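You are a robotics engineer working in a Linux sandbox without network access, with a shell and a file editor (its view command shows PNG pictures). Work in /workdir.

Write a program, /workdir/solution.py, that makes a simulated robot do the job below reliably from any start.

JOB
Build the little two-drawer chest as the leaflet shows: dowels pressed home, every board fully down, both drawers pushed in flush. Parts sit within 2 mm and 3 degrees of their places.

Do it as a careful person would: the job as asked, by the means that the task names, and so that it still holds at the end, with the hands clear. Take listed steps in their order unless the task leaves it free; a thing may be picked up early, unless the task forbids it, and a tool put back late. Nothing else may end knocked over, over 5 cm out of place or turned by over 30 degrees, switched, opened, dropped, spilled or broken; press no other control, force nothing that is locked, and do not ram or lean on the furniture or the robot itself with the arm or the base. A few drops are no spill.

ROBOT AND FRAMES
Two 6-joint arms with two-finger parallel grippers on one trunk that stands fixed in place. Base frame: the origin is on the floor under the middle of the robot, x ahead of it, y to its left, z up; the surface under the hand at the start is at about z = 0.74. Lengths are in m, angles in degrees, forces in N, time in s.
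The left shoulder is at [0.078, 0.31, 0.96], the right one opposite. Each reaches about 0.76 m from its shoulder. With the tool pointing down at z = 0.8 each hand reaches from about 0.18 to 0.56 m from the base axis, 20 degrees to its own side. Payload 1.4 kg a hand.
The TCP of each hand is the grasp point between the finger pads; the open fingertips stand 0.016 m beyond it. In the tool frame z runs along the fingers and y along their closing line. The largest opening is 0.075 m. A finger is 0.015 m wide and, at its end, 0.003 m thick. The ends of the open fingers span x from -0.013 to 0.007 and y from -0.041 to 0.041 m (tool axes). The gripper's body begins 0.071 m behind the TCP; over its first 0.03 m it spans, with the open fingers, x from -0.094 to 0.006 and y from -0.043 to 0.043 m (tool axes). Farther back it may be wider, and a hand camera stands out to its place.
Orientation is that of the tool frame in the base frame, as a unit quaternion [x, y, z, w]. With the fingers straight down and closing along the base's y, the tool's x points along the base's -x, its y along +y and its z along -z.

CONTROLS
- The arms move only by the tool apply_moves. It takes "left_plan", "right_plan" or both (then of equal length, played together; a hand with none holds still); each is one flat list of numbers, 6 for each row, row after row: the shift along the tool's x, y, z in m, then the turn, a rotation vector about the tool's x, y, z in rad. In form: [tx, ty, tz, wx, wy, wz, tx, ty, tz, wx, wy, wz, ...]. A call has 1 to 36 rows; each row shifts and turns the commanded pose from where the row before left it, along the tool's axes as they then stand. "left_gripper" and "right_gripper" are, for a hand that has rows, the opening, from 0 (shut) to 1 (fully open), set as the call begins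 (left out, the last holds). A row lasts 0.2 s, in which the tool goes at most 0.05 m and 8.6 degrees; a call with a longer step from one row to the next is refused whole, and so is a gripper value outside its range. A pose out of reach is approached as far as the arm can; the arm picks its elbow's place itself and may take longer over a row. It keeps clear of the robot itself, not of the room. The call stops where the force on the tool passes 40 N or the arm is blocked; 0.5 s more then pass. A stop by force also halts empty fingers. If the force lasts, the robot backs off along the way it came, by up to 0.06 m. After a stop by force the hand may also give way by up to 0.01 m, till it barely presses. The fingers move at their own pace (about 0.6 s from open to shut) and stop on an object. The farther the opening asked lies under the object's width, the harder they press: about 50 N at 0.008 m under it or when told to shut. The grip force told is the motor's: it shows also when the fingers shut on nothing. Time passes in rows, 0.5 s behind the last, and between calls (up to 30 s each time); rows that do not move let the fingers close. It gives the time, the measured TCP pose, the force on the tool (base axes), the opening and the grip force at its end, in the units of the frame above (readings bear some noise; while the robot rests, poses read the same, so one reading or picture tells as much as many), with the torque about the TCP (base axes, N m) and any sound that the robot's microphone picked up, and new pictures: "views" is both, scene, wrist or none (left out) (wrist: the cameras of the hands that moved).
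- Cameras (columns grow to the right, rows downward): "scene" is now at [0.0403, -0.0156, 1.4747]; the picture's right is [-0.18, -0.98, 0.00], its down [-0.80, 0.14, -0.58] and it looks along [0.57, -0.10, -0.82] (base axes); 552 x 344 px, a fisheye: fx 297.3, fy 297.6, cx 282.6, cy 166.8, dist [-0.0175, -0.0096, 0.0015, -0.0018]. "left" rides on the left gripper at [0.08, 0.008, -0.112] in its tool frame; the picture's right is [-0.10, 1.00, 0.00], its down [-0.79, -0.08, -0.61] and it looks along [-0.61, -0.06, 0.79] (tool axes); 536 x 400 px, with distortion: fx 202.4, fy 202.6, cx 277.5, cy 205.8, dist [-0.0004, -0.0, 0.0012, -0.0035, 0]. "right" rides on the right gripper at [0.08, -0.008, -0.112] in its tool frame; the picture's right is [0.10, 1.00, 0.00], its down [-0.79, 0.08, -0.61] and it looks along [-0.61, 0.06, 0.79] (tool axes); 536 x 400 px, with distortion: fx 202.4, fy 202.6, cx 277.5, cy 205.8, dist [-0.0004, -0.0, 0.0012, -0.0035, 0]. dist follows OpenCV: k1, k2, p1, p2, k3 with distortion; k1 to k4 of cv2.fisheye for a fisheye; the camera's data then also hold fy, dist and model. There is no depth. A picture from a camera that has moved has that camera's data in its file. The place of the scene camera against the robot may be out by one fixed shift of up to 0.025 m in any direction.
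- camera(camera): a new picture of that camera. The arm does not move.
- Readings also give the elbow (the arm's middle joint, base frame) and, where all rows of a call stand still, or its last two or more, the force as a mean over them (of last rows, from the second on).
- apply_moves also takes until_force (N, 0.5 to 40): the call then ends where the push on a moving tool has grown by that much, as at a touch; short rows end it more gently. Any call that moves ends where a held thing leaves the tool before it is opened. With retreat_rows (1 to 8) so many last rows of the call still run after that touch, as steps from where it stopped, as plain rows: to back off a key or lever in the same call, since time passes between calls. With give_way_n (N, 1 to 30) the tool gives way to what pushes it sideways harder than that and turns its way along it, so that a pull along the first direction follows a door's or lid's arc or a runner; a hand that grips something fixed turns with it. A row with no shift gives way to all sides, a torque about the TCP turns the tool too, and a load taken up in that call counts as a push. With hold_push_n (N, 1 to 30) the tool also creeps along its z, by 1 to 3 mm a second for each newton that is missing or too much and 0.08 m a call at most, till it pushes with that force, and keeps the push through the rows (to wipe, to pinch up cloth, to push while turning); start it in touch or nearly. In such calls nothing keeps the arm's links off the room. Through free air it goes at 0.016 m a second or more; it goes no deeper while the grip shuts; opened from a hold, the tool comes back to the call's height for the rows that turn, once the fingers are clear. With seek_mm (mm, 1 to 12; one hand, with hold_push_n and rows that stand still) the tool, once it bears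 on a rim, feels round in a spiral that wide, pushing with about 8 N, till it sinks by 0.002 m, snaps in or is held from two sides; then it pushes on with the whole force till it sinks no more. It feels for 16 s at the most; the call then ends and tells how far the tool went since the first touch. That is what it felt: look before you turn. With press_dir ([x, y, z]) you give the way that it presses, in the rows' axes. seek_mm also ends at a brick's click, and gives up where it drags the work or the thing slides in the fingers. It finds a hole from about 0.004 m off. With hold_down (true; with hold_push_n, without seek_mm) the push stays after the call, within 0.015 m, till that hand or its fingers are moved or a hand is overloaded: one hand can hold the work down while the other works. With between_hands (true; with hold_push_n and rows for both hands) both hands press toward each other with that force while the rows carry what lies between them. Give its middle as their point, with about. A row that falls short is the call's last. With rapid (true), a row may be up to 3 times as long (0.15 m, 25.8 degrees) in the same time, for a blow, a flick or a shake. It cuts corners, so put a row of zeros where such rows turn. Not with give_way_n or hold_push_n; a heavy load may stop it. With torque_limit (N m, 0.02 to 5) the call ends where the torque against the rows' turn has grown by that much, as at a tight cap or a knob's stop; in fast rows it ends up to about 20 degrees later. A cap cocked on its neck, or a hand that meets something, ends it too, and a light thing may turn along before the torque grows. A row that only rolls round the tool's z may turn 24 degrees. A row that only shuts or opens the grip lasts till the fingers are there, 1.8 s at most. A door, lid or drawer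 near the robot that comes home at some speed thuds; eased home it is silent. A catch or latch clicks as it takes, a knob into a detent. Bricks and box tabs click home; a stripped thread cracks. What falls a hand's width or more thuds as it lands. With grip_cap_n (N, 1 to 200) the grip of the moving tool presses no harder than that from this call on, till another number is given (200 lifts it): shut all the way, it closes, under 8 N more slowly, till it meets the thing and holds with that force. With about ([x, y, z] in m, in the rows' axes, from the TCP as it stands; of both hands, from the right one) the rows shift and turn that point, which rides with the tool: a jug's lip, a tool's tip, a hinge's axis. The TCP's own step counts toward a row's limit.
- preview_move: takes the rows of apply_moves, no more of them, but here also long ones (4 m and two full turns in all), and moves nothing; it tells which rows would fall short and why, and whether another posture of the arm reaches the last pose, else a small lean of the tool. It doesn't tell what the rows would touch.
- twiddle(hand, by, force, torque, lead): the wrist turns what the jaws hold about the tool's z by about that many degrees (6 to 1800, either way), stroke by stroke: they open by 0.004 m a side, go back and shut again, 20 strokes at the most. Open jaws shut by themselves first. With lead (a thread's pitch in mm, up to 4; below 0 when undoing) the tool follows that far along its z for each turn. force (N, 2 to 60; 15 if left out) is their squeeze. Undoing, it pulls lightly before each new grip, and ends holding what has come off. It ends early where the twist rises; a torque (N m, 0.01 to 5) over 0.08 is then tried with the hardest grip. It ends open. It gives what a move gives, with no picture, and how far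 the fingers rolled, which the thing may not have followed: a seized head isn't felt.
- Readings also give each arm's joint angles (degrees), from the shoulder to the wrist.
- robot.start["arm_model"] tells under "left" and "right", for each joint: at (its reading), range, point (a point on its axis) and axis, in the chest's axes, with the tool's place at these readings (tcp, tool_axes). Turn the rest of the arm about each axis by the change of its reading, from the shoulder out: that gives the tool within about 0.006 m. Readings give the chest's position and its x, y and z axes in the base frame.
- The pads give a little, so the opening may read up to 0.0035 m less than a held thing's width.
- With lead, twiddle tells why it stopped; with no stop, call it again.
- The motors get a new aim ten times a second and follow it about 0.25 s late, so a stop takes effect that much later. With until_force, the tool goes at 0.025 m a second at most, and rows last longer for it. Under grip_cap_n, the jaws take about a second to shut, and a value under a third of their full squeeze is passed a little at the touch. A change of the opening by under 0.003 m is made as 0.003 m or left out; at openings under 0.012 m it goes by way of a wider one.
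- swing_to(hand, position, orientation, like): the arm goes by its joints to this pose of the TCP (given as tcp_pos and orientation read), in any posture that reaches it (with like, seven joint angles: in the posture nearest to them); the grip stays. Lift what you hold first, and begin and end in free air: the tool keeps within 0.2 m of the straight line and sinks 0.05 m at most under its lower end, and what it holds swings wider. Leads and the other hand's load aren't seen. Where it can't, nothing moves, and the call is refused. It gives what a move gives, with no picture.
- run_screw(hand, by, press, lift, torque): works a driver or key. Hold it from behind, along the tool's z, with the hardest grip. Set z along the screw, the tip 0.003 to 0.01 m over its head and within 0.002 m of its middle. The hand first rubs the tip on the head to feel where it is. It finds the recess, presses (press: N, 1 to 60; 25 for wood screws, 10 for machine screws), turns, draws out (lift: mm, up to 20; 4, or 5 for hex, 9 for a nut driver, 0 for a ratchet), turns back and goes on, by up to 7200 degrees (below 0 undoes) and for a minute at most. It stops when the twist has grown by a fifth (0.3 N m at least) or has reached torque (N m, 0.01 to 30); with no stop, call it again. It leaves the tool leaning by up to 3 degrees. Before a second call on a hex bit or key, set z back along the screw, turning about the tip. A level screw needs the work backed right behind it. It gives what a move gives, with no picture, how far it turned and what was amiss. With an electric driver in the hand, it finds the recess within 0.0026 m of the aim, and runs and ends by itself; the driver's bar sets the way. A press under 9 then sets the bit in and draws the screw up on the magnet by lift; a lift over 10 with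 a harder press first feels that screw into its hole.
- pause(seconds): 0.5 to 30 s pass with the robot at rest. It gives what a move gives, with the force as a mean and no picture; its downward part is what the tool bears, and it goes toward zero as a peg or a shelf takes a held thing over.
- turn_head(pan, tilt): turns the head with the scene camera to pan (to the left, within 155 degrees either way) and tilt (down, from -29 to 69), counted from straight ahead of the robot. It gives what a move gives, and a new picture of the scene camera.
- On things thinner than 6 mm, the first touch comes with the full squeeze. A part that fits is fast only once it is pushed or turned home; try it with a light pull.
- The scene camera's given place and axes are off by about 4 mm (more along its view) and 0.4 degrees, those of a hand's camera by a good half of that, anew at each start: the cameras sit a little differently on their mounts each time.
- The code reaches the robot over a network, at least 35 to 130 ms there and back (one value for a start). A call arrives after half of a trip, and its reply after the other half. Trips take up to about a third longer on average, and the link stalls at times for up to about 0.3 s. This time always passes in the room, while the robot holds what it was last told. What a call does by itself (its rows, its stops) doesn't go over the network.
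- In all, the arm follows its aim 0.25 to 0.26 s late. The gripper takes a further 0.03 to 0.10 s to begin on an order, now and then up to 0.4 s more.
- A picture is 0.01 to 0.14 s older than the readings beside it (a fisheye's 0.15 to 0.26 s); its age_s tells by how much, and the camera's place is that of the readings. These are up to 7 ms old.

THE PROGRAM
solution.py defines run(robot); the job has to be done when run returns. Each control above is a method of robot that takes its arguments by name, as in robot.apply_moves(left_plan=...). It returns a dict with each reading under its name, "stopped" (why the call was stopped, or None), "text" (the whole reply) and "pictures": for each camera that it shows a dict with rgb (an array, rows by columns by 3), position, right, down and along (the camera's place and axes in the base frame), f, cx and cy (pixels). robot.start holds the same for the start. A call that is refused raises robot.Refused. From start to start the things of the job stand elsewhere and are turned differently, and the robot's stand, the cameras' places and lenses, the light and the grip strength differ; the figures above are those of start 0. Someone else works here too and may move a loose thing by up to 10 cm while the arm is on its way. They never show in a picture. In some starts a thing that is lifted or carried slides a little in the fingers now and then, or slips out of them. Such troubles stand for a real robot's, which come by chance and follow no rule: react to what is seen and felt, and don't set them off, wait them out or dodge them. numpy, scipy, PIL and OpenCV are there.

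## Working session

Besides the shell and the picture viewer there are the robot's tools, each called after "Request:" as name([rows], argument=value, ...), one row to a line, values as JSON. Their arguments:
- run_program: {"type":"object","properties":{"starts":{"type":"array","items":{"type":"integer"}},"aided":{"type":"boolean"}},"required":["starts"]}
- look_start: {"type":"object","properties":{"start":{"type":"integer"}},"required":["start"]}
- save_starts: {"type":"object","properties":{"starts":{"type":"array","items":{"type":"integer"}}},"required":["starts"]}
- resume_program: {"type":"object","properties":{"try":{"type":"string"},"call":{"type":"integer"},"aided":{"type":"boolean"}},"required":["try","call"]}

Start 0 reads:
t: 0.0
left_tcp_pos: [0.2713, 0.4407, 0.9702]
left_orientation: [-0.004, 1.0, 0.002, -0.004]
left_wrist_force: [-0.1, 0.3, -0.2]
left_ft_torque: [0.03, 0.03, -0.01]
left_width: 0.0749
left_grasp_force: 0.1
left_joint angles: [-28.7, 4.6, 0.0, 102.1, 73.6, 90.4, -28.2]
left_elbow: [0.0959, 0.3198, 1.223]
right_tcp_pos: [0.3333, -0.2124, 0.9707]
right_orientation: [-0.004, 1.0, 0.003, 0.002]
right_wrist_force: [-1.2, 0.4, 0.0]
right_ft_torque: [-0.03, 0.0, -0.02]
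right_width: 0.0749
right_grasp_force: 0.0
right_joint angles: [15.3, 12.1, 0.0, 93.2, 74.4, 89.6, 14.9]
right_elbow: [0.1329, -0.28, 1.218]
chest position: [0.0, 0.0001, 0.96]
chest axes: [[1.0, 0.0, 0.0], [0.0, 1.0, 0.0], [0.0, 0.0, 1.0]]
head pan, tilt: [-10.2, 54.6]
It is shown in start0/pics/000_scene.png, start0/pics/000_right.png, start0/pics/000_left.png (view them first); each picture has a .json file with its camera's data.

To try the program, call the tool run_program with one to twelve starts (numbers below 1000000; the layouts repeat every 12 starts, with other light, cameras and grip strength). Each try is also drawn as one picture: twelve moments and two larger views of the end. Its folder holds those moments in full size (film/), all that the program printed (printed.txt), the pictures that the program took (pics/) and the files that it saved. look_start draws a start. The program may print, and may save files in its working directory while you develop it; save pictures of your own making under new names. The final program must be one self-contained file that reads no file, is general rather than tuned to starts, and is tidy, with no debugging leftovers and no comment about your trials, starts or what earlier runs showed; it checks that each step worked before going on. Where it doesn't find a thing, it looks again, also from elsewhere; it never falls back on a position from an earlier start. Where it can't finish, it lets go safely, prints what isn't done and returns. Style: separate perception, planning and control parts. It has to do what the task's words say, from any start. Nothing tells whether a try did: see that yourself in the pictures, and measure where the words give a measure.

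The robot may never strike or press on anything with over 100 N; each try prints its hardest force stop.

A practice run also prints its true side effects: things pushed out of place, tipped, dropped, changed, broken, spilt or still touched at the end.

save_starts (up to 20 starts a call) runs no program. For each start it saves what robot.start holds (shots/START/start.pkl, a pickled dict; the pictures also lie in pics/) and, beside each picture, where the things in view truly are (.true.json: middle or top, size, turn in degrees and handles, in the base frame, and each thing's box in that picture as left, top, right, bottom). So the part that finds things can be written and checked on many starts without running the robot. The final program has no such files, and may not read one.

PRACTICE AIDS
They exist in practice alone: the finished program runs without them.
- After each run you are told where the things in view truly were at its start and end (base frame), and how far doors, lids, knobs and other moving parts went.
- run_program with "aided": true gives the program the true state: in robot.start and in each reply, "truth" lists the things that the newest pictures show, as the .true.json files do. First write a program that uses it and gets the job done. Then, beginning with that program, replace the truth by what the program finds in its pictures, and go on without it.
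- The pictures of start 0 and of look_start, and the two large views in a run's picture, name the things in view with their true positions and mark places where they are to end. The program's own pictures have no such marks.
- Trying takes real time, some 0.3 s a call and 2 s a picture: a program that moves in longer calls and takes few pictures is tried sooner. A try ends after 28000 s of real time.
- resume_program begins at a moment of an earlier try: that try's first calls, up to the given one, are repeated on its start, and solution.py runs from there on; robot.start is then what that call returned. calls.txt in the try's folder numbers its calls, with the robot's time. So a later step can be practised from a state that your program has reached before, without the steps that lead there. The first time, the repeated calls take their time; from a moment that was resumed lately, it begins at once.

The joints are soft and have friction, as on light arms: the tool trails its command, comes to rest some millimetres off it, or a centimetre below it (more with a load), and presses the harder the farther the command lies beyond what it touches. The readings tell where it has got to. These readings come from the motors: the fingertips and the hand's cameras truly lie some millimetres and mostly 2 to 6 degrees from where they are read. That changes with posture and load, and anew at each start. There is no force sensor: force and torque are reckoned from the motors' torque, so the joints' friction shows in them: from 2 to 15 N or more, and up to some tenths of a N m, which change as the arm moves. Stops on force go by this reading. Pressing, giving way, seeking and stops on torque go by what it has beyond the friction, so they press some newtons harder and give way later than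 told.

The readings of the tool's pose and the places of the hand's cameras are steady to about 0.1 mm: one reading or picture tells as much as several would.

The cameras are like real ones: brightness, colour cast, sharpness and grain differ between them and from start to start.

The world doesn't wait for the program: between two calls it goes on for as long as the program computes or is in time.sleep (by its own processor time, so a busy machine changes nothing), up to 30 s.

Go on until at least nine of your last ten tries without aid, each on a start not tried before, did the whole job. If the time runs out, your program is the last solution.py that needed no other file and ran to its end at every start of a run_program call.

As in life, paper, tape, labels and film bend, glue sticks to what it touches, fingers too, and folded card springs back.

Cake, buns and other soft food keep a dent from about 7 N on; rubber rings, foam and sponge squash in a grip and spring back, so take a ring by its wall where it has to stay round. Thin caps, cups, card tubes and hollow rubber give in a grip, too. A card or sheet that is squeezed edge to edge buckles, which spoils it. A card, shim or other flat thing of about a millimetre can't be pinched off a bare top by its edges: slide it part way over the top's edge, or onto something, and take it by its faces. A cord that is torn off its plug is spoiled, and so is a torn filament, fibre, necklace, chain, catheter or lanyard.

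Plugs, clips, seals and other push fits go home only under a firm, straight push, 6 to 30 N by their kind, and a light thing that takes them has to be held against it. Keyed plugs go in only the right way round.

```bash
cd /workdir; ls -laR . | head -50; nproc; free -g; python3 -c "import numpy, scipy, cv2; print(numpy.__version__, scipy.__version__, cv2.__version__)"; pip list 2>/dev/null
```

```text
.:
total 16
drwxr-xr-x  4 agent agent 4096 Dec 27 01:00 .
drwxr-xr-x 22 root  root  4096 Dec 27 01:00 ..
drwxr-xr-x  2 agent agent 4096 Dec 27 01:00 pics
drwxr-xr-x  3 agent agent 4096 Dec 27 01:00 start0

./pics:
total 8
drwxr-xr-x 2 agent agent 4096 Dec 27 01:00 .
drwxr-xr-x 4 agent agent 4096 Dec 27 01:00 ..

./start0:
total 12
drwxr-xr-x 3 agent agent 4096 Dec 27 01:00 .
drwxr-xr-x 4 agent agent 4096 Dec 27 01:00 ..
drwxr-xr-x 2 agent agent 4096 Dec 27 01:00 pics

./start0/pics:
total 904
drwxr-xr-x 2 agent agent   4096 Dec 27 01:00 .
drwxr-xr-x 3 agent agent   4096 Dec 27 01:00 ..
-rw-r--r-- 1 agent agent    274 Jan  1  1970 000_left.json
-rw-r--r-- 1 agent agent 290012 Jan  1  1970 000_left.png
-rw-r--r-- 1 agent agent    275 Jan  1  1970 000_right.json
-rw-r--r-- 1 agent agent 308325 Jan  1  1970 000_right.png
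-rw-r--r-- 1 agent agent    278 Jan  1  1970 000_scene.json
-rw-r--r-- 1 agent agent 299797 Jan  1  1970 000_scene.png
2
               total        used        free      shared  buff/cache   available
Mem:               3           0           3           0           0           3
Swap:              0           0           0
2.3.5 1.16.1 4.12.0
```

View /workdir/start0/pics/000_scene.png

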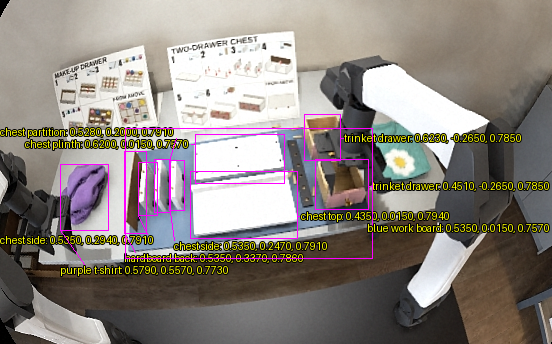

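View /workdir/start0/pics/000_right.png

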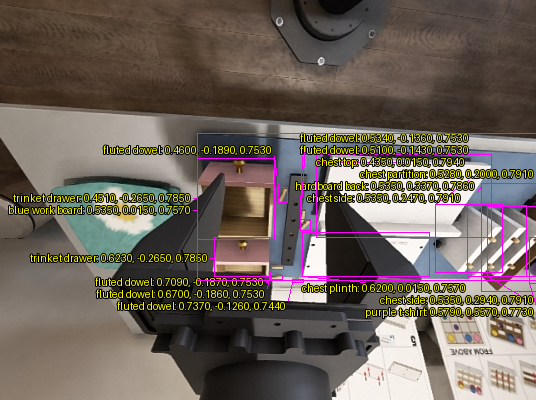

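View /workdir/start0/pics/000_left.png

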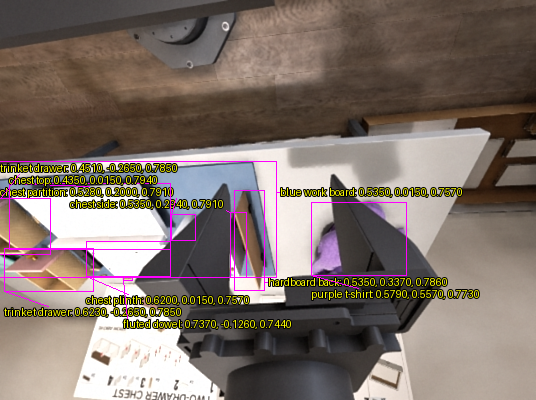

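Request:
save_starts(starts=[0,1,2,3,4,5,6,7,8,9,10,11])

```text
shots/0: start.pkl, pics/000_scene.true.json, pics/000_right.true.json, pics/000_left.true.json
shots/1: start.pkl, pics/000_scene.true.json, pics/000_right.true.json, pics/000_left.true.json
shots/2: start.pkl, pics/000_scene.true.json, pics/000_right.true.json, pics/000_left.true.json
shots/3: start.pkl, pics/000_scene.true.json, pics/000_right.true.json, pics/000_left.true.json
shots/4: start.pkl, pics/000_scene.true.json, pics/000_right.true.json, pics/000_left.true.json
shots/5: start.pkl, pics/000_scene.true.json, pics/000_right.true.json, pics/000_left.true.json
shots/6: start.pkl, pics/000_scene.true.json, pics/000_right.true.json, pics/000_left.true.json
shots/7: start.pkl, pics/000_scene.true.json, pics/000_right.true.json, pics/000_left.true.json
shots/8: start.pkl, pics/000_scene.true.json, pics/000_right.true.json, pics/000_left.true.json
shots/9: start.pkl, pics/000_scene.true.json, pics/000_right.true.json, pics/000_left.true.json
shots/10: start.pkl, pics/000_scene.true.json, pics/000_right.true.json, pics/000_left.true.json
shots/11: start.pkl, pics/000_scene.true.json, pics/000_right.true.json, pics/000_left.true.json
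```

```bash
cd /workdir; cat start0/pics/*.json; ls -R shots | head -40
```

```text
{"position": [0.1927, 0.4475, 1.0829], "right": [0.0899, 0.996, 0.0036], "down": [0.7927, -0.0737, 0.6051], "along": [0.603, -0.0515, -0.7961], "f": 202.4, "cx": 277.5, "cy": 205.8, "fy": 202.6, "dist": [-0.0004, -0.0, 0.0012, -0.0035, 0], "model": "radial", "age_s": 0.048}{"position": [0.2533, -0.2219, 1.0829], "right": [-0.103, 0.9946, 0.0081], "down": [0.7836, 0.0762, 0.6165], "along": [0.6125, 0.0698, -0.7873], "f": 202.4, "cx": 277.5, "cy": 205.8, "fy": 202.6, "dist": [-0.0004, -0.0, 0.0012, -0.0035, 0], "model": "radial", "age_s": 0.024}{"position": [0.0403, -0.0156, 1.4747], "right": [-0.1774, -0.9841, 0.0], "down": [-0.8023, 0.1447, -0.5791], "along": [0.5699, -0.1027, -0.8153], "f": 297.3, "cx": 282.6, "cy": 166.8, "fy": 297.6, "dist": [-0.0175, -0.0096, 0.0015, -0.0018], "model": "fisheye", "age_s": 0.219}shots:
0
1
10
11
2
3
4
5
6
7
8
9

shots/0:
pics
start.pkl

shots/0/pics:
000_left.json
000_left.png
000_left.true.json
000_right.json
000_right.png
000_right.true.json
000_scene.json
000_scene.png
000_scene.true.json

shots/1:
pics
start.pkl

shots/1/pics:
000_left.json
000_left.png
000_left.true.json
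000_right.json
000_right.png
000_right.true.json
```

```bash
cd /workdir; cat shots/0/pics/000_scene.true.json; echo; cat shots/0/pics/000_right.true.json; python3 -c "
import pickle,pprint
s=pickle.load(open('shots/0/start.pkl','rb'))
for k,v in s.items():
    if k=='pictures':
        for c,p in v.items(): print(c,{a:(b if a!='rgb' else b.shape) for a,b in p.items()})
    else: print(k,':',v)
"
```

```text
{"time_s": 0.0, "things": [{"name": "chest plinth", "centre": [0.62, 0.015, 0.757], "size": [0.27, 0.135, 0.017], "yaw": -90.0, "tilt": 0, "foot_top_z": [0.749, 0.766], "box": [195, 134, 284, 183]}, {"name": "chest side", "centre": [0.535, 0.294, 0.791], "size": [0.015, 0.135, 0.084], "yaw": -90.0, "tilt": 0, "foot_top_z": [0.749, 0.833], "box": [138, 162, 157, 215]}, {"name": "chest partition", "centre": [0.528, 0.2, 0.791], "size": [0.015, 0.122, 0.084], "yaw": -90.0, "tilt": 0, "foot_top_z": [0.749, 0.833], "box": [169, 160, 184, 210]}, {"name": "chest side", "centre": [0.535, 0.247, 0.791], "size": [0.015, 0.135, 0.084], "yaw": -90.0, "tilt": 0, "foot_top_z": [0.749, 0.833], "box": [154, 159, 170, 212]}, {"name": "hardboard back", "centre": [0.535, 0.337, 0.786], "size": [0.249, 0.003, 0.074], "yaw": 0.0, "tilt": 0, "foot_top_z": [0.749, 0.823], "box": [124, 151, 146, 233]}, {"name": "chest top", "centre": [0.435, 0.015, 0.794], "size": [0.27, 0.135, 0.041], "yaw": -90.0, "tilt": 0, "foot_top_z": [0.774, 0.815], "box": [190, 171, 297, 238]}, {"name": "trinket drawer", "centre": [0.451, -0.265, 0.785], "size": [0.111, 0.139, 0.073], "yaw": -90.0, "tilt": 0, "foot_top_z": [0.749, 0.822], "box": [315, 159, 368, 209]}, {"name": "trinket drawer", "centre": [0.623, -0.265, 0.785], "size": [0.111, 0.139, 0.073], "yaw": -90.0, "tilt": 0, "foot_top_z": [0.749, 0.822], "box":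 [304, 114, 340, 160]}, {"name": "fluted dowel", "centre": [0.51, -0.143, 0.753], "size": [0.008, 0.008, 0.03], "yaw": 88.0, "tilt": 90, "foot_top_z": [0.749, 0.757]}, {"name": "fluted dowel", "centre": [0.46, -0.189, 0.753], "size": [0.008, 0.008, 0.03], "yaw": 73.0, "tilt": 90, "foot_top_z": [0.749, 0.757]}, {"name": "fluted dowel", "centre": [0.709, -0.187, 0.753], "size": [0.008, 0.008, 0.03], "yaw": 15.0, "tilt": 90, "foot_top_z": [0.749, 0.757]}, {"name": "fluted dowel", "centre": [0.67, -0.186, 0.753], "size": [0.008, 0.008, 0.03], "yaw": -4.0, "tilt": 90, "foot_top_z": [0.749, 0.757]}, {"name": "fluted dowel", "centre": [0.737, -0.126, 0.744], "size": [0.008, 0.008, 0.03], "yaw": 5.0, "tilt": 90, "foot_top_z": [0.74, 0.748]}, {"name": "fluted dowel", "centre": [0.534, -0.136, 0.753], "size": [0.008, 0.008, 0.03], "yaw": 57.0, "tilt": 90, "foot_top_z": [0.749, 0.757]}, {"name": "blue work board", "centre": [0.535, 0.015, 0.757], "size": [0.7, 0.36, 0.034], "yaw": -90.0, "tilt": 0, "foot_top_z": [0.74, 0.774], "box": [125, 128, 372, 258]}, {"name": "purple t-shirt", "centre": [0.579, 0.557, 0.773], "corners": [[0.458, 0.578, 0.75], [0.622, 0.468, 0.785], [0.674, 0.53, 0.764], [0.57, 0.682, 0.745]], "top_z": 0.833, "own_corners": [[0.601, 0.501, 0.741], [0.554, 0.551, 0.741], [0.59, 0.663, 0.744], [0.615, 0.585, 0.741]], "lies_open": 0.18, "neck": [0.609, 0.57, 0.802], "box": [60, 164, 108, 230]}]}
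{"time_s": 0.0, "things": [{"name": "chest plinth", "centre": [0.62, 0.015, 0.757], "size": [0.27, 0.135, 0.017], "yaw": -90.0, "tilt": 0, "foot_top_z": [0.749, 0.766], "box": [302, 232, 429, 276]}, {"name": "chest side", "centre": [0.535, 0.294, 0.791], "size": [0.015, 0.135, 0.084], "yaw": -90.0, "tilt": 0, "foot_top_z": [0.749, 0.833], "box": [487, 206, 549, 276]}, {"name": "chest partition", "centre": [0.528, 0.2, 0.791], "size": [0.015, 0.122, 0.084], "yaw": -90.0, "tilt": 0, "foot_top_z": [0.749, 0.833], "box": [435, 204, 502, 272]}, {"name": "chest side", "centre": [0.535, 0.247, 0.791], "size": [0.015, 0.135, 0.084], "yaw": -90.0, "tilt": 0, "foot_top_z": [0.749, 0.833], "box": [467, 205, 526, 276]}, {"name": "hardboard back", "centre": [0.535, 0.337, 0.786], "size": [0.249, 0.003, 0.074], "yaw": 0.0, "tilt": 0, "foot_top_z": [0.749, 0.823], "box": [481, 183, 558, 291]}, {"name": "chest top", "centre": [0.435, 0.015, 0.794], "size": [0.27, 0.135, 0.041], "yaw": -90.0, "tilt": 0, "foot_top_z": [0.774, 0.815], "box": [316, 154, 491, 237]}, {"name": "trinket drawer", "centre": [0.451, -0.265, 0.785], "size": [0.111, 0.139, 0.073], "yaw": -90.0, "tilt": 0, "foot_top_z": [0.749, 0.822], "box": [197, 158, 274, 239]}, {"name": "trinket drawer", "centre": [0.623, -0.265, 0.785], "size": [0.111, 0.139, 0.073], "yaw": -90.0, "tilt": 0, "foot_top_z": [0.749, 0.822], "box": [214, 237, 269, 276]}, {"name": "fluted dowel", "centre": [0.51, -0.143, 0.753], "size": [0.008, 0.008, 0.03], "yaw": 88.0, "tilt": 90, "foot_top_z": [0.749, 0.757], "box": [300, 209, 305, 223]}, {"name": "fluted dowel", "centre": [0.46, -0.189, 0.753], "size": [0.008, 0.008, 0.03], "yaw": 73.0, "tilt": 90, "foot_top_z": [0.749, 0.757], "box": [278, 187, 287, 202]}, {"name": "fluted dowel", "centre": [0.709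, -0.187, 0.753], "size": [0.008, 0.008, 0.03], "yaw": 15.0, "tilt": 90, "foot_top_z": [0.749, 0.757], "box": [270, 275, 282, 279]}, {"name": "fluted dowel", "centre": [0.67, -0.186, 0.753], "size": [0.008, 0.008, 0.03], "yaw": -4.0, "tilt": 90, "foot_top_z": [0.749, 0.757], "box": [271, 265, 283, 269]}, {"name": "fluted dowel", "centre": [0.737, -0.126, 0.744], "size": [0.008, 0.008, 0.03], "yaw": 5.0, "tilt": 90, "foot_top_z": [0.74, 0.748], "box": [292, 279, 303, 282]}, {"name": "fluted dowel", "centre": [0.534, -0.136, 0.753], "size": [0.008, 0.008, 0.03], "yaw": 57.0, "tilt": 90, "foot_top_z": [0.749, 0.757], "box": [300, 219, 310, 230]}, {"name": "blue work board", "centre": [0.535, 0.015, 0.757], "size": [0.7, 0.36, 0.034], "yaw": -90.0, "tilt": 0, "foot_top_z": [0.74, 0.774], "box": [197, 133, 558, 280]}, {"name": "purple t-shirt", "centre": [0.579, 0.557, 0.773], "corners": [[0.458, 0.578, 0.75], [0.622, 0.468, 0.785], [0.674, 0.53, 0.764], [0.57, 0.682, 0.745]], "top_z": 0.833, "own_corners": [[0.601, 0.501, 0.741], [0.554, 0.551, 0.741], [0.59, 0.663, 0.744], [0.615, 0.585, 0.741]], "lies_open": 0.18, "neck": [0.609, 0.57, 0.802], "box": [529, 237, 558, 283]}]}stopped : None
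text : t: 0.0
left_tcp_pos: [0.2713, 0.4407, 0.9702]
left_orientation: [-0.004, 1.0, 0.002, -0.004]
left_wrist_force: [-0.1, 0.3, -0.2]
left_ft_torque: [0.03, 0.03, -0.01]
left_width: 0.0749
left_grasp_force: 0.1
left_joint angles: [-28.7, 4.6, 0.0, 102.1, 73.6, 90.4, -28.2]
left_elbow: [0.0959, 0.3198, 1.223]
right_tcp_pos: [0.3333, -0.2124, 0.9707]
right_orientation: [-0.004, 1.0, 0.003, 0.002]
right_wrist_force: [-1.2, 0.4, 0.0]
right_ft_torque: [-0.03, 0.0, -0.02]
right_width: 0.0749
right_grasp_force: 0.0
right_joint angles: [15.3, 12.1, 0.0, 93.2, 74.4, 89.6, 14.9]
right_elbow: [0.1329, -0.28, 1.218]
chest position: [0.0, 0.0001, 0.96]
chest axes: [[1.0, 0.0, 0.0], [0.0, 1.0, 0.0], [0.0, 0.0, 1.0]]
head pan, tilt: [-10.2, 54.6]
t : 0.0
left_tcp_pos : [0.2713, 0.4407, 0.9702]
left_orientation : [-0.004, 1.0, 0.002, -0.004]
left_wrist_force : [-0.1, 0.3, -0.2]
left_ft_torque : [0.03, 0.03, -0.01]
left_width : 0.0749
left_grasp_force : 0.1
left_joint angles : [-28.7, 4.6, 0.0, 102.1, 73.6, 90.4, -28.2]
left_elbow : [0.0959, 0.3198, 1.223]
right_tcp_pos : [0.3333, -0.2124, 0.9707]
right_orientation : [-0.004, 1.0, 0.003, 0.002]
right_wrist_force : [-1.2, 0.4, 0.0]
right_ft_torque : [-0.03, 0.0, -0.02]
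right_width : 0.0749
right_grasp_force : 0.0
right_joint angles : [15.3, 12.1, 0.0, 93.2, 74.4, 89.6, 14.9]
right_elbow : [0.1329, -0.28, 1.218]
chest position : [0.0, 0.0001, 0.96]
chest axes : [[1.0, 0.0, 0.0], [0.0, 1.0, 0.0], [0.0, 0.0, 1.0]]
head pan, tilt : [-10.2, 54.6]
scene {'position': array([ 0.0403, -0.0156,  1.4747]), 'right': array([-0.1774, -0.9841,  0.    ]), 'down': array([-0.8023,  0.1447, -0.5791]), 'along': array([ 0.5699, -0.1027, -0.8153]), 'f': 297.3, 'cx': 282.6, 'cy': 166.8, 'fy': 297.6, 'dist': array([-0.0175, -0.0096,  0.0015, -0.0018]), 'model': 'fisheye', 'age_s': 0.219, 'rgb': (344, 552, 3)}
right {'position': array([ 0.2533, -0.2219,  1.0829]), 'right': array([-0.103 ,  0.9946,  0.0081]), 'down': array([0.7836, 0.0762, 0.6165]), 'along': array([ 0.6125,  0.0698, -0.7873]), 'f': 202.4, 'cx': 277.5, 'cy': 205.8, 'fy': 202.6, 'dist': array([-0.0004, -0.    ,  0.0012, -0.0035,  0.    ]), 'model': 'radial', 'age_s': 0.024, 'rgb': (400, 536, 3)}
left {'position': array([0.1927, 0.4475, 1.0829]), 'right': array([0.0899, 0.996 , 0.0036]), 'down': array([ 0.7927, -0.0737,  0.6051]), 'along': array([ 0.603 , -0.0515, -0.7961]), 'f': 202.4, 'cx': 277.5, 'cy': 205.8, 'fy': 202.6, 'dist': array([-0.0004, -0.    ,  0.0012, -0.0035,  0.    ]), 'model': 'radial', 'age_s': 0.048, 'rgb': (400, 536, 3)}
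arm_model : {'left': {'at': [-28.7, 4.62, 0.0, 102.11, 73.61, 90.41, -28.19], 'range': [[-148.0, 173.0], [-88.0, 118.0], [0.0, 0.0], [2.0, 175.0], [-88.0, 88.0], [2.0, 178.0], [-118.0, 118.0]], 'point': [[0.06, 0.3, -0.0409], [0.0776, 0.3096, 0.0], [0.0776, 0.3096, 0.0], [0.0962, 0.3198, 0.2631], [0.3171, 0.4408, 0.2501], [0.3514, 0.4596, 0.1758], [0.3164, 0.4407, 0.1408]], 'axis': [[0.0, 0.0, -1.0], [-0.4803, 0.8771, 0.0], [0.0, 0.0, 0.0], [-0.4803, 0.8771, 0.0], [-0.4803, 0.8771, 0.0], [0.8771, 0.4803, -0.006], [0.0087, -0.0034, 1.0]], 'slides': [False, False, False, False, False, False, False], 'tcp': [0.2713, 0.4408, 0.0102], 'tool_axes': [[-0.9999, -0.0089, 0.0087], [-0.0089, 1.0, 0.0035], [-0.0087, 0.0034, -1.0]]}, 'right': {'at': [15.31, 12.13, 0.0, 93.18, 74.35, 89.64, 14.92], 'range': [[-148.0, 173.0], [-88.0, 118.0], [0.0, 0.0], [2.0, 175.0], [-88.0, 88.0], [2.0, 178.0], [-118.0, 118.0]], 'point': [[0.06, -0.3, -0.0409], [0.0793, -0.2947, 0.0], [0.0793, -0.2947, 0.0], [0.1328, -0.2801, 0.2581], [0.376, -0.2135, 0.2513], [0.4145, -0.203, 0.1776], [0.3766, -0.2131, 0.142]], 'axis': [[0.0, 0.0, 1.0], [-0.264, 0.9645, 0.0], [0.0, 0.0, 0.0], [-0.264, 0.9645, 0.0], [-0.264, 0.9645, 0.0], [-0.9645, -0.264, -0.006], [0.0041, 0.0076, -1.0]], 'slides': [False, False, False, False, False, False, False], 'tcp': [0.3331, -0.2124, 0.0108], 'tool_axes': [[-1.0, -0.0067, -0.0042], [-0.0067, 0.9999, 0.0076], [0.0041, 0.0076, -1.0]]}}
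```

```bash
cd /workdir; mkdir -p tmp; python3 -c "
import cv2,numpy as np
im=cv2.imread('shots/0/pics/000_scene.png')
cv2.imwrite('tmp/a.png',cv2.resize(im[20:280,40:450],None,fx=4,fy=4,interpolation=cv2.INTER_CUBIC))
ims=[cv2.imread(f'shots/{i}/pics/000_scene.png') for i in range(12)]
print([i.shape for i in ims])
ims=[cv2.resize(i,(552,344)) for i in ims]
cv2.imwrite('tmp/b.png',np.vstack([np.hstack(ims[r*3:r*3+3]) for r in range(4)]))
"
```

```text
[(344, 552, 3), (344, 552, 3), (344, 552, 3), (344, 552, 3), (344, 552, 3), (344, 552, 3), (344, 552, 3), (344, 552, 3), (344, 552, 3), (344, 552, 3), (344, 552, 3), (344, 552, 3)]
```

View /workdir/tmp/a.png

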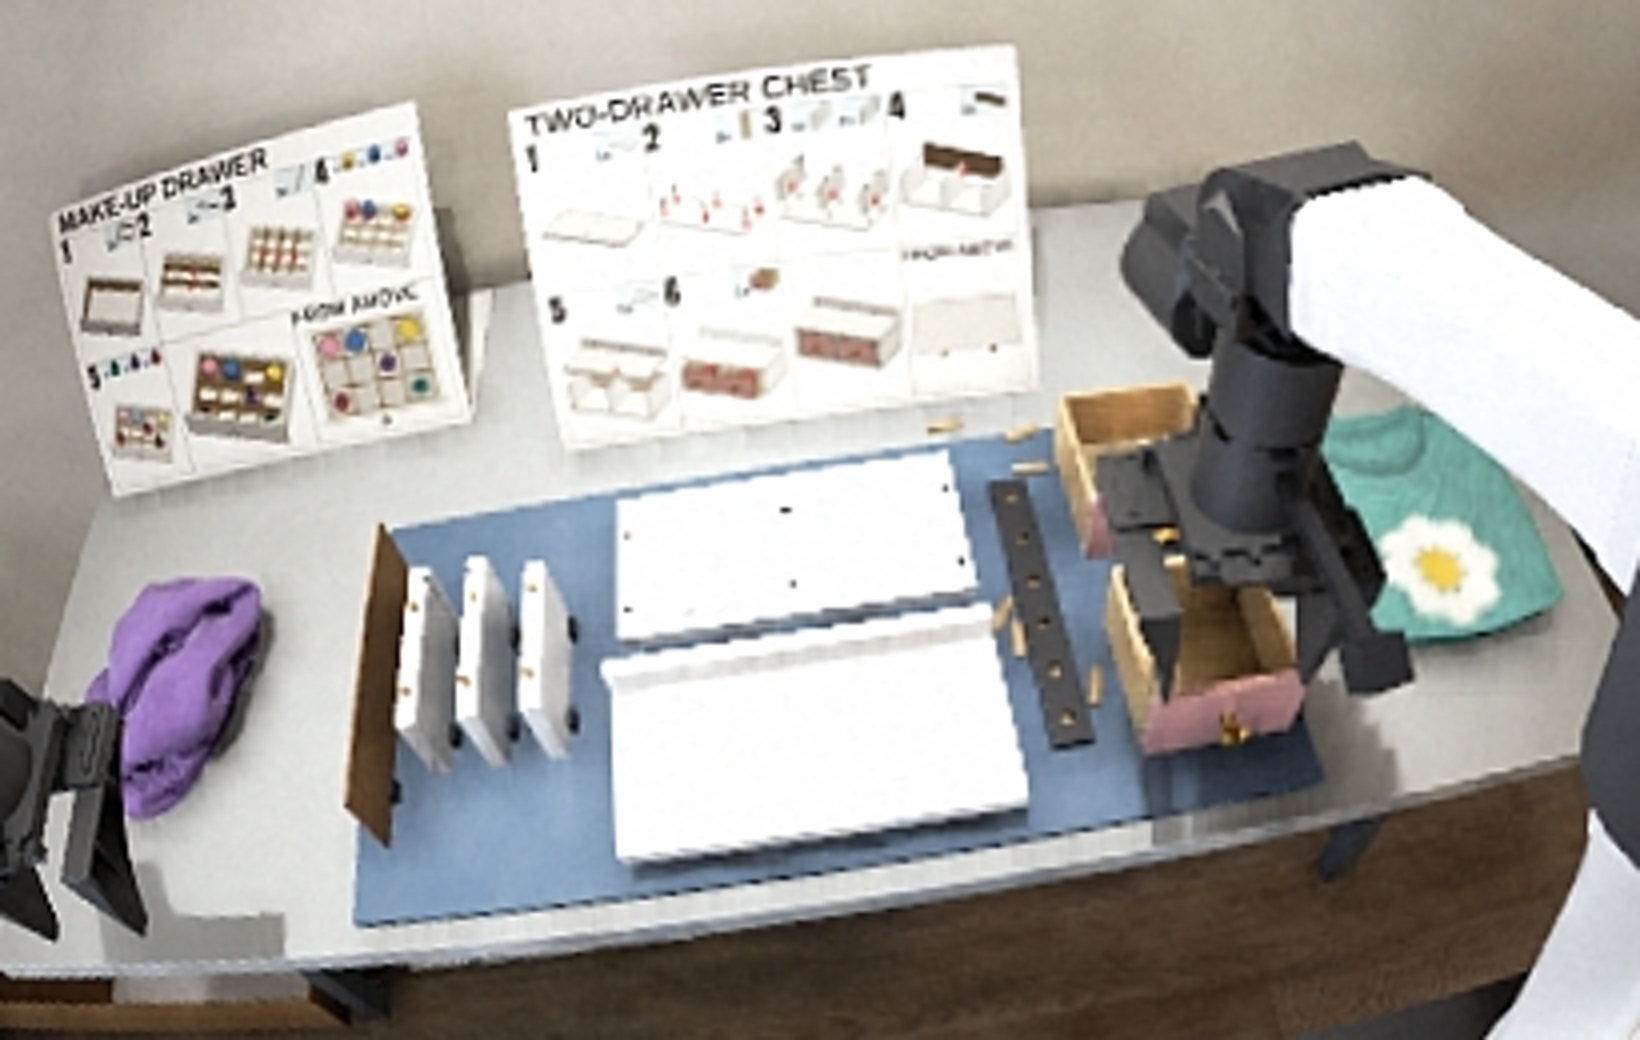

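View /workdir/tmp/b.png

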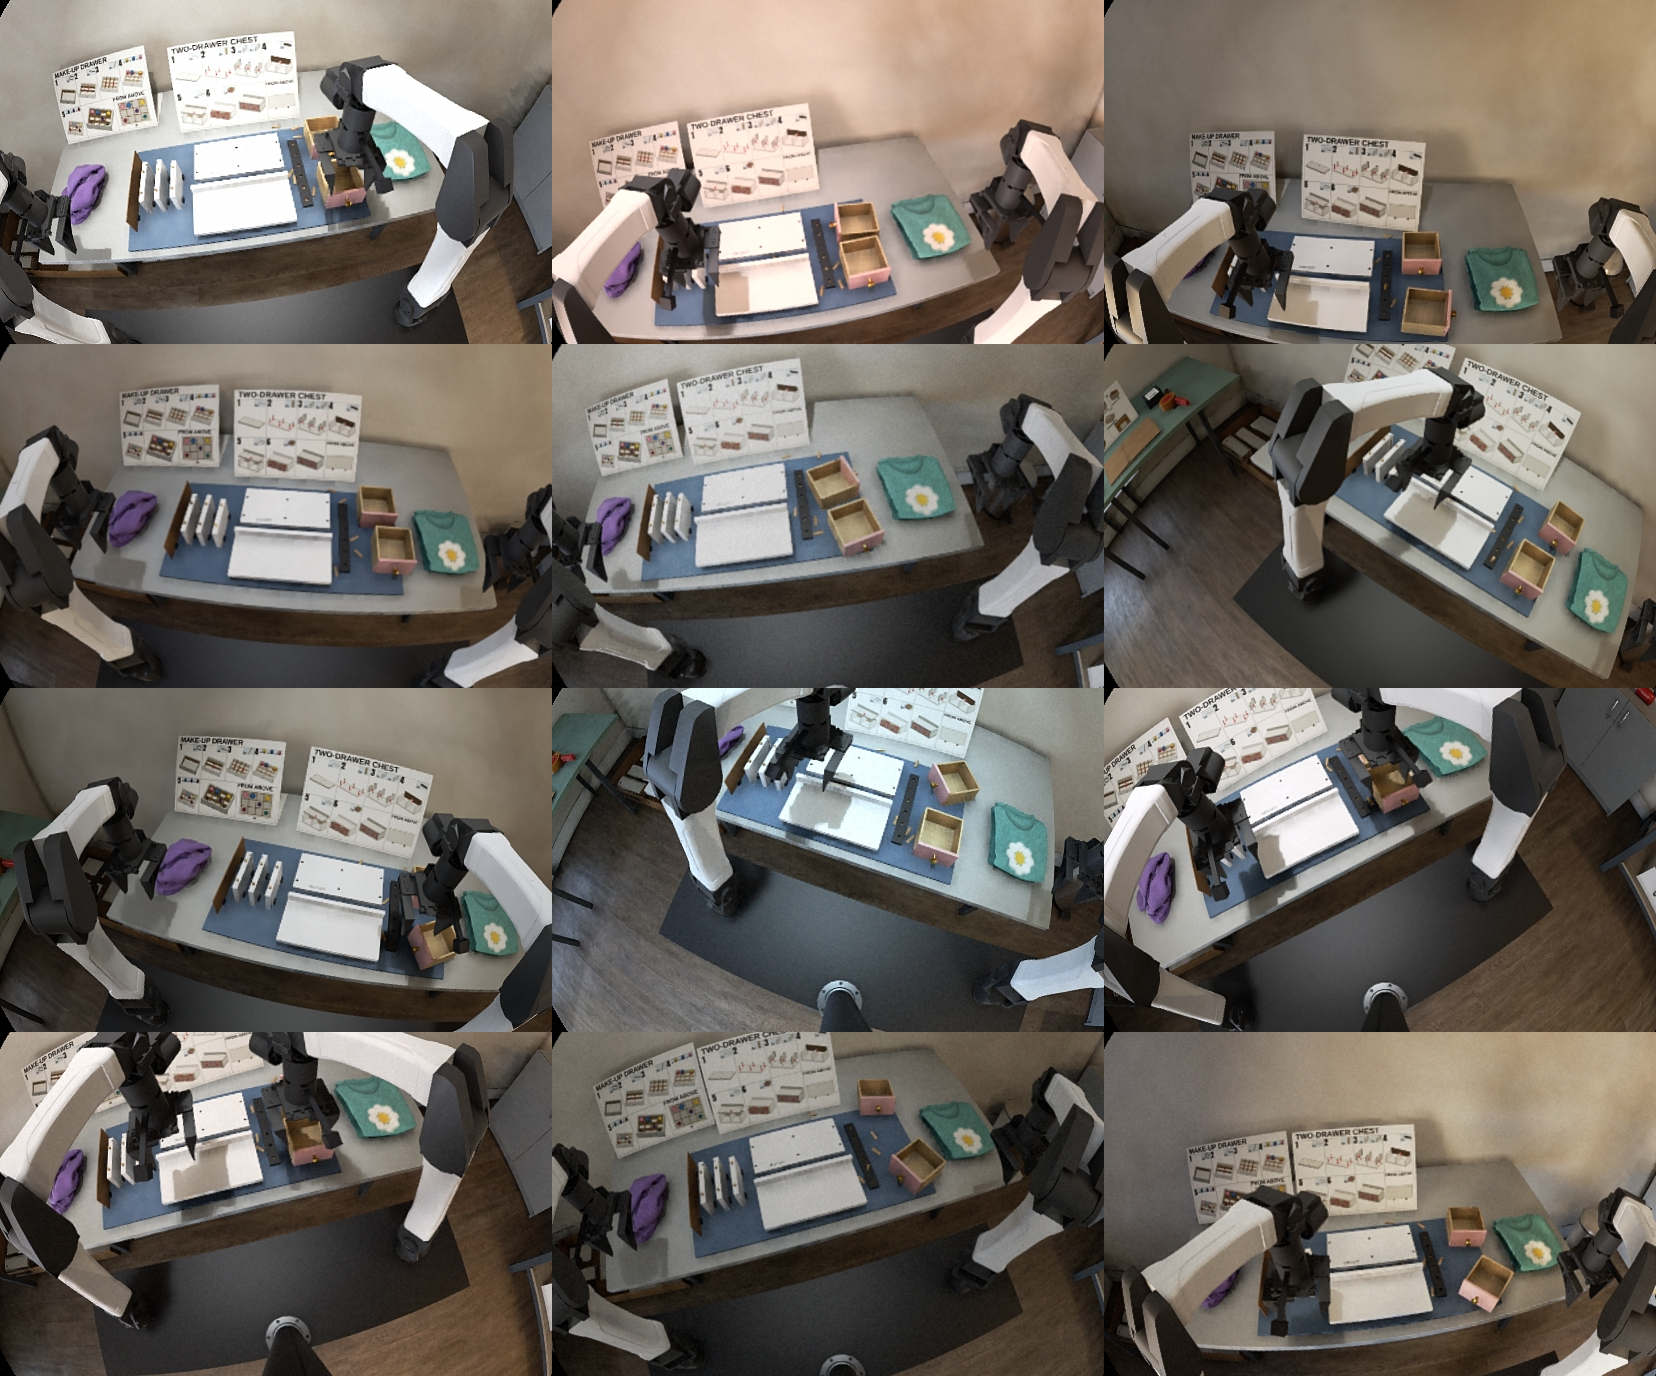

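```bash
cd /workdir; python3 -c "
import json,pickle
for i in range(12):
    d={}
    for c in ['scene','left','right']:
        for t in json.load(open(f'shots/{i}/pics/000_{c}.true.json'))['things']:
            d[(t['name'],tuple(t['centre']))]=t
    s=pickle.load(open(f'shots/{i}/start.pkl','rb'))
    print('---',i,s['left_tcp_pos'],s['right_tcp_pos'],s['chest position'],s['head pan, tilt'], s['pictures']['scene']['position'], s['pictures']['left']['f'],s['pictures']['left']['rgb'].shape)
    for k in sorted(d):
        t=d[k]
        print('  ',t['name'],t['centre'],t.get('yaw'),t.get('tilt'), t.get('size') if i==0 else '')
"
```

```text
--- 0 [0.2713, 0.4407, 0.9702] [0.3333, -0.2124, 0.9707] [0.0, 0.0001, 0.96] [-10.2, 54.6] [ 0.0403 -0.0156  1.4747] 202.4 (400, 536, 3)
   blue work board [0.535, 0.015, 0.757] -90.0 0 [0.7, 0.36, 0.034]
   chest partition [0.528, 0.2, 0.791] -90.0 0 [0.015, 0.122, 0.084]
   chest plinth [0.62, 0.015, 0.757] -90.0 0 [0.27, 0.135, 0.017]
   chest side [0.535, 0.247, 0.791] -90.0 0 [0.015, 0.135, 0.084]
   chest side [0.535, 0.294, 0.791] -90.0 0 [0.015, 0.135, 0.084]
   chest top [0.435, 0.015, 0.794] -90.0 0 [0.27, 0.135, 0.041]
   fluted dowel [0.46, -0.189, 0.753] 73.0 90 [0.008, 0.008, 0.03]
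   fluted dowel [0.51, -0.143, 0.753] 88.0 90 [0.008, 0.008, 0.03]
   fluted dowel [0.534, -0.136, 0.753] 57.0 90 [0.008, 0.008, 0.03]
   fluted dowel [0.67, -0.186, 0.753] -4.0 90 [0.008, 0.008, 0.03]
   fluted dowel [0.709, -0.187, 0.753] 15.0 90 [0.008, 0.008, 0.03]
   fluted dowel [0.737, -0.126, 0.744] 5.0 90 [0.008, 0.008, 0.03]
   hardboard back [0.535, 0.337, 0.786] 0.0 0 [0.249, 0.003, 0.074]
   purple t-shirt [0.579, 0.557, 0.773] None None None
   trinket drawer [0.451, -0.265, 0.785] -90.0 0 [0.111, 0.139, 0.073]
   trinket drawer [0.623, -0.265, 0.785] -90.0 0 [0.111, 0.139, 0.073]
--- 1 [0.336, 0.2114, 0.9706] [0.2681, -0.4453, 1.0065] [0.0001, -0.0001, 0.9602] [-12.5, 42.3] [ 0.0543 -0.0223  1.4953] 202.4 (400, 536, 3)
   blue work board [0.5, 0.1, 0.757] -90.0 0 
   chest partition [0.494, 0.285, 0.791] -90.0 0 
   chest plinth [0.585, 0.1, 0.757] -90.0 0 
   chest side [0.5, 0.332, 0.791] -90.0 0 
   chest side [0.5, 0.379, 0.791] -90.0 0 
   chest top [0.4, 0.1, 0.794] -90.0 0 
   fluted dowel [0.377, -0.053, 0.753] 71.0 90 
   fluted dowel [0.385, -0.107, 0.753] -83.0 90 
   fluted dowel [0.445, -0.107, 0.753] 38.0 90 
   folded teal t-shirt [0.51, -0.433, 0.771] -89.0 0 
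   folded teal t-shirt [0.518, -0.428, 0.75] -91.0 0 
   hardboard back [0.5, 0.422, 0.786] 0.0 0 
   trinket drawer [0.415, -0.18, 0.785] -90.0 0 
   trinket drawer [0.56, -0.184, 0.785] 174.0 0 
--- 2 [0.2954, 0.2628, 0.9703] [0.2929, -0.4047, 0.968] [-0.0001, 0.0001, 0.9598] [2.3, 37.2] [0.0616 0.0043 1.5047] 202.4 (400, 536, 3)
   blue work board [0.5, 0.2, 0.757] -90.0 0 
   chest plinth [0.585, 0.2, 0.757] -90.0 0 
   chest side [0.5, 0.432, 0.791] -90.0 0 
   chest side [0.5, 0.479, 0.791] -90.0 0 
   chest top [0.4, 0.2, 0.794] -90.0 0 
   fluted dowel [0.437, -0.002, 0.753] 68.0 90 
   fluted dowel [0.48, 0.022, 0.767] -76.0 0 
   fluted dowel [0.58, 0.053, 0.753] 52.0 90 
   folded teal t-shirt [0.51, -0.333, 0.771] -89.0 0 
   folded teal t-shirt [0.518, -0.328, 0.75] -91.0 0 
   hardboard back [0.5, 0.522, 0.786] 0.0 0 
   trinket drawer [0.394, -0.1, 0.785] -7.0 0 
   trinket drawer [0.587, -0.08, 0.785] -90.0 0 
--- 3 [0.2646, 0.4499, 1.0163] [0.253, -0.4699, 0.9687] [-0.0002, -0.0, 0.9601] [4.8, 52.9] [0.0437 0.0076 1.4773] 202.4 (400, 536, 3)
   chest partition [0.509, 0.226, 0.791] -90.0 0 
   chest plinth [0.6, 0.041, 0.757] -90.0 0 
   chest side [0.516, 0.273, 0.791] -90.0 0 
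   chest side [0.516, 0.32, 0.791] -90.0 0 
   chest top [0.415, 0.041, 0.794] -90.0 0 
   fluted dowel [0.396, -0.113, 0.753] 98.0 90 
   fluted dowel [0.457, -0.179, 0.753] -43.0 90 
   fluted dowel [0.508, -0.168, 0.753] -148.0 90 
   fluted dowel [0.691, -0.105, 0.753] 167.0 90 
   folded teal t-shirt [0.51, -0.483, 0.771] -89.0 0 
   folded teal t-shirt [0.519, -0.478, 0.75] -91.0 0 
   hardboard back [0.516, 0.363, 0.786] 0.0 0 
   purple t-shirt [0.529, 0.558, 0.773] None None 
   trinket drawer [0.447, -0.275, 0.785] -91.0 0 
   trinket drawer [0.601, -0.239, 0.785] -90.0 0 
--- 4 [0.219, 0.5015, 1.0111] [0.2901, -0.4109, 0.9708] [-0.0, -0.0002, 0.96] [-8.7, 58.7] [ 0.0347 -0.0124  1.4686] 202.4 (400, 536, 3)
   chest partition [0.488, 0.381, 0.791] -89.0 0 
   chest plinth [0.584, 0.198, 0.757] -89.0 0 
   chest side [0.493, 0.475, 0.791] -89.0 0 
   chest side [0.494, 0.428, 0.791] -89.0 0 
   chest top [0.399, 0.193, 0.794] -89.0 0 
   fluted dowel [0.398, -0.015, 0.753] -171.0 90 
   fluted dowel [0.437, -0.013, 0.753] 87.0 90 
   fluted dowel [0.474, 0.041, 0.753] 84.0 90 
   fluted dowel [0.682, -0.052, 0.753] -100.0 90 
   fluted dowel [0.702, 0.056, 0.744] -166.0 90 
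   folded teal t-shirt [0.51, -0.333, 0.771] -89.0 0 
   folded teal t-shirt [0.518, -0.328, 0.75] -91.0 0 
   hardboard back [0.492, 0.518, 0.786] 1.0 0 
   purple t-shirt [0.529, 0.707, 0.773] None None 
   trinket drawer [0.377, -0.116, 0.785] -76.0 0 
   trinket drawer [0.542, -0.086, 0.785] 17.0 0 
--- 5 [0.344, 0.1953, 0.9705] [0.282, -0.426, 0.9702] [-0.0001, 0.0001, 0.9603] [34.9, 58.9] [0.0208 0.0466 1.4684] 202.4 (400, 536, 3)
   blue work board [0.512, 0.157, 0.757] -91.0 0 
   chest partition [0.51, 0.342, 0.791] -91.0 0 
   chest plinth [0.597, 0.155, 0.757] -91.0 0 
   chest side [0.517, 0.389, 0.791] -91.0 0 
   chest side [0.518, 0.436, 0.791] -91.0 0 
   chest top [0.412, 0.159, 0.794] -91.0 0 
   fluted dowel [0.408, -0.019, 0.767] -91.0 0 
   fluted dowel [0.487, -0.048, 0.753] 76.0 90 
   fluted dowel [0.497, 0.025, 0.753] 10.0 90 
   fluted dowel [0.585, -0.045, 0.753] 76.0 90 
   folded teal t-shirt [0.51, -0.383, 0.771] -89.0 0 
   folded teal t-shirt [0.518, -0.378, 0.75] -91.0 0 
   hardboard back [0.519, 0.479, 0.786] -1.0 0 
   trinket drawer [0.421, -0.121, 0.785] -91.0 0 
   trinket drawer [0.613, -0.173, 0.785] -96.0 0 
--- 6 [0.2886, 0.4139, 0.9678] [0.331, -0.2169, 0.9704] [0.0001, 0.0001, 0.96] [12.6, 49.5] [0.0462 0.0205 1.4828] 202.4 (400, 536, 3)
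   blue work board [0.503, -0.045, 0.757] -92.0 0 
   chest partition [0.503, 0.14, 0.791] -92.0 0 
   chest plinth [0.588, -0.048, 0.757] -92.0 0 
   chest side [0.511, 0.187, 0.791] -92.0 0 
   chest side [0.512, 0.234, 0.791] -92.0 0 
   chest top [0.403, -0.041, 0.794] -92.0 0 
   fluted dowel [0.42, -0.194, 0.753] 112.0 90 
   fluted dowel [0.537, -0.196, 0.753] 50.0 90 
   fluted dowel [0.682, -0.267, 0.75] -33.0 62 
   hardboard back [0.514, 0.277, 0.786] -2.0 0 
   purple t-shirt [0.529, 0.457, 0.773] None None 
   trinket drawer [0.401, -0.335, 0.785] -156.0 0 
   trinket drawer [0.58, -0.328, 0.785] -92.0 0 
--- 7 [0.3367, 0.2077, 0.9706] [0.2885, -0.4147, 0.9694] [0.0, -0.0001, 0.9598] [20.1, 68.8] [0.0154 0.0226 1.4558] 202.4 (400, 536, 3)
   blue work board [0.486, 0.167, 0.757] -89.0 0 
   chest partition [0.477, 0.352, 0.791] -89.0 0 
   chest plinth [0.571, 0.168, 0.757] -89.0 0 
   chest side [0.482, 0.446, 0.791] -89.0 0 
   chest side [0.483, 0.399, 0.791] -89.0 0 
   chest top [0.386, 0.166, 0.794] -89.0 0 
   fluted dowel [0.395, -0.045, 0.753] 62.0 90 
   fluted dowel [0.416, -0.034, 0.753] 76.0 90 
   fluted dowel [0.436, 0.008, 0.753] -91.0 90 
   fluted dowel [0.483, 0.054, 0.753] 76.0 90 
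   fluted dowel [0.678, 0.117, 0.744] 14.0 90 
   folded teal t-shirt [0.51, -0.383, 0.771] -89.0 0 
   folded teal t-shirt [0.518, -0.378, 0.75] -91.0 0 
   hardboard back [0.482, 0.489, 0.786] 1.0 0 
   trinket drawer [0.404, -0.114, 0.785] -89.0 0 
   trinket drawer [0.607, -0.119, 0.785] -146.0 0 
--- 8 [0.3117, 0.1269, 0.9703] [0.3289, -0.2187, 0.9705] [0.0001, 0.0001, 0.9602] [-28.9, 68.8] [ 0.0113 -0.0316  1.4557] 202.4 (400, 536, 3)
   blue work board [0.515, -0.01, 0.757] -91.0 0 
   chest partition [0.512, 0.175, 0.791] -91.0 0 
   chest plinth [0.6, -0.012, 0.757] -91.0 0 
   chest side [0.52, 0.222, 0.791] -91.0 0 
   chest side [0.521, 0.269, 0.791] -91.0 0 
   chest top [0.415, -0.008, 0.794] -91.0 0 
   fluted dowel [0.429, -0.216, 0.753] 95.0 90 
   fluted dowel [0.597, -0.163, 0.753] 101.0 90 
   fluted dowel [0.628, -0.167, 0.753] 60.0 90 
   fluted dowel [0.651, -0.228, 0.753] 146.0 90 
   folded teal t-shirt [0.51, -0.533, 0.771] -89.0 0 
   folded teal t-shirt [0.518, -0.528, 0.75] -91.0 0 
   hardboard back [0.522, 0.312, 0.786] -1.0 0 
   trinket drawer [0.425, -0.288, 0.785] -91.0 0 
   trinket drawer [0.568, -0.29, 0.785] 178.0 0 
--- 9 [0.3081, 0.1283, 1.0139] [0.3095, -0.1247, 0.9711] [0.0001, 0.0001, 0.96] [-14.2, 68.8] [ 0.0174 -0.016   1.4558] 202.4 (400, 536, 3)
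   blue work board [0.5, 0.1, 0.757] -90.0 0 
   chest partition [0.494, 0.285, 0.791] -90.0 0 
   chest plinth [0.585, 0.1, 0.757] -90.0 0 
   chest side [0.5, 0.332, 0.791] -90.0 0 
   chest side [0.5, 0.379, 0.791] -90.0 0 
   chest top [0.4, 0.1, 0.794] -90.0 0 
   fluted dowel [0.442, -0.048, 0.753] -50.0 90 
   fluted dowel [0.478, -0.049, 0.753] 87.0 90 
   fluted dowel [0.522, -0.103, 0.753] 95.0 90 
   fluted dowel [0.585, -0.056, 0.753] 99.0 90 
   folded teal t-shirt [0.51, -0.433, 0.771] -89.0 0 
   folded teal t-shirt [0.518, -0.428, 0.75] -91.0 0 
   hardboard back [0.5, 0.422, 0.786] 0.0 0 
   trinket drawer [0.415, -0.18, 0.785] -90.0 0 
   trinket drawer [0.582, -0.2, 0.785] 78.0 0 
--- 10 [0.2932, 0.4058, 0.9644] [0.2133, -0.5071, 0.9705] [0.0001, 0.0001, 0.9599] [-16.8, 63.0] [ 0.026  -0.0217  1.4629] 202.4 (400, 536, 3)
   chest partition [0.493, 0.135, 0.791] -90.0 0 
   chest plinth [0.585, -0.05, 0.757] -90.0 0 
   chest side [0.5, 0.182, 0.791] -90.0 0 
   chest side [0.5, 0.229, 0.791] -90.0 0 
   chest top [0.4, -0.05, 0.794] -90.0 0 
   fluted dowel [0.416, -0.201, 0.753] -71.0 90 
   fluted dowel [0.44, -0.228, 0.767] -90.0 0 
   fluted dowel [0.557, -0.292, 0.753] -79.0 90 
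   fluted dowel [0.707, -0.133, 0.744] -21.0 90 
   folded teal t-shirt [0.51, -0.583, 0.771] -89.0 0 
   folded teal t-shirt [0.518, -0.578, 0.75] -91.0 0 
   hardboard back [0.5, 0.272, 0.786] 0.0 0 
   purple t-shirt [0.529, 0.457, 0.773] None None 
   trinket drawer [0.397, -0.354, 0.785] -157.0 0 
   trinket drawer [0.687, -0.346, 0.785] -104.0 6 
--- 11 [0.3184, 0.1019, 0.9709] [0.234, -0.4882, 0.9696] [-0.0001, 0.0001, 0.9601] [-8.5, 43.4] [ 0.0545 -0.015   1.4932] 202.4 (400, 536, 3)
   blue work board [0.55, -0.05, 0.757] -90.0 0 
   chest partition [0.543, 0.135, 0.791] -90.0 0 
   chest plinth [0.635, -0.05, 0.757] -90.0 0 
   chest side [0.55, 0.182, 0.791] -90.0 0 
   chest side [0.55, 0.229, 0.791] -90.0 0 
   chest top [0.45, -0.05, 0.794] -90.0 0 
   fluted dowel [0.45, -0.205, 0.753] 82.0 90 
   fluted dowel [0.552, -0.256, 0.753] 55.0 90 
   folded teal t-shirt [0.56, -0.583, 0.771] -89.0 0 
   folded teal t-shirt [0.569, -0.578, 0.75] -91.0 0 
   hardboard back [0.55, 0.272, 0.786] 0.0 0 
   trinket drawer [0.424, -0.351, 0.785] -138.0 0 
   trinket drawer [0.642, -0.362, 0.785] -101.0 0 
```

Request:
look_start(start=3)

```text
t: 0.0
left_tcp_pos: [0.2646, 0.4499, 1.0163]
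left_orientation: [-0.006, 1.0, 0.003, -0.003]
left_wrist_force: [-0.2, 0.4, 0.0]
left_ft_torque: [0.01, -0.01, 0.0]
left_width: 0.075
left_grasp_force: 0.1
left_joint angles: [-30.9, 4.6, 0.0, 91.6, 83.9, 90.4, -30.3]
left_elbow: [0.0951, 0.3211, 1.223]
right_tcp_pos: [0.253, -0.4699, 0.9687]
right_orientation: [0.003, 1.0, -0.003, -0.003]
right_wrist_force: [1.0, -0.9, -0.2]
right_ft_torque: [0.01, -0.01, -0.04]
right_width: 0.075
right_grasp_force: 0.0
right_joint angles: [-35.5, 4.5, 0.0, 102.6, 73.0, 90.4, -35.0]
right_elbow: [0.0931, -0.324, 1.223]
chest position: [-0.0002, -0.0, 0.9601]
chest axes: [[1.0, 0.0004, 0.0], [-0.0004, 1.0, 0.0], [0.0, 0.0, 1.0]]
head pan, tilt: [4.8, 52.9]
pictures: runs/002_start3/pics/000_scene.png, runs/002_start3/pics/000_right.png, runs/002_start3/pics/000_left.png
```

```bash
cd /workdir; python3 -c "
import cv2,numpy as np
im=cv2.imread('runs/002_start3/pics/000_scene.png')
cv2.imwrite('tmp/a.png',cv2.resize(im,None,fx=2.5,fy=2.5,interpolation=cv2.INTER_CUBIC))
"; ls -R runs
```

```text
runs:
002_start3

runs/002_start3:
pics

runs/002_start3/pics:
000_left.json
000_left.png
000_right.json
000_right.png
000_scene.json
000_scene.png
```

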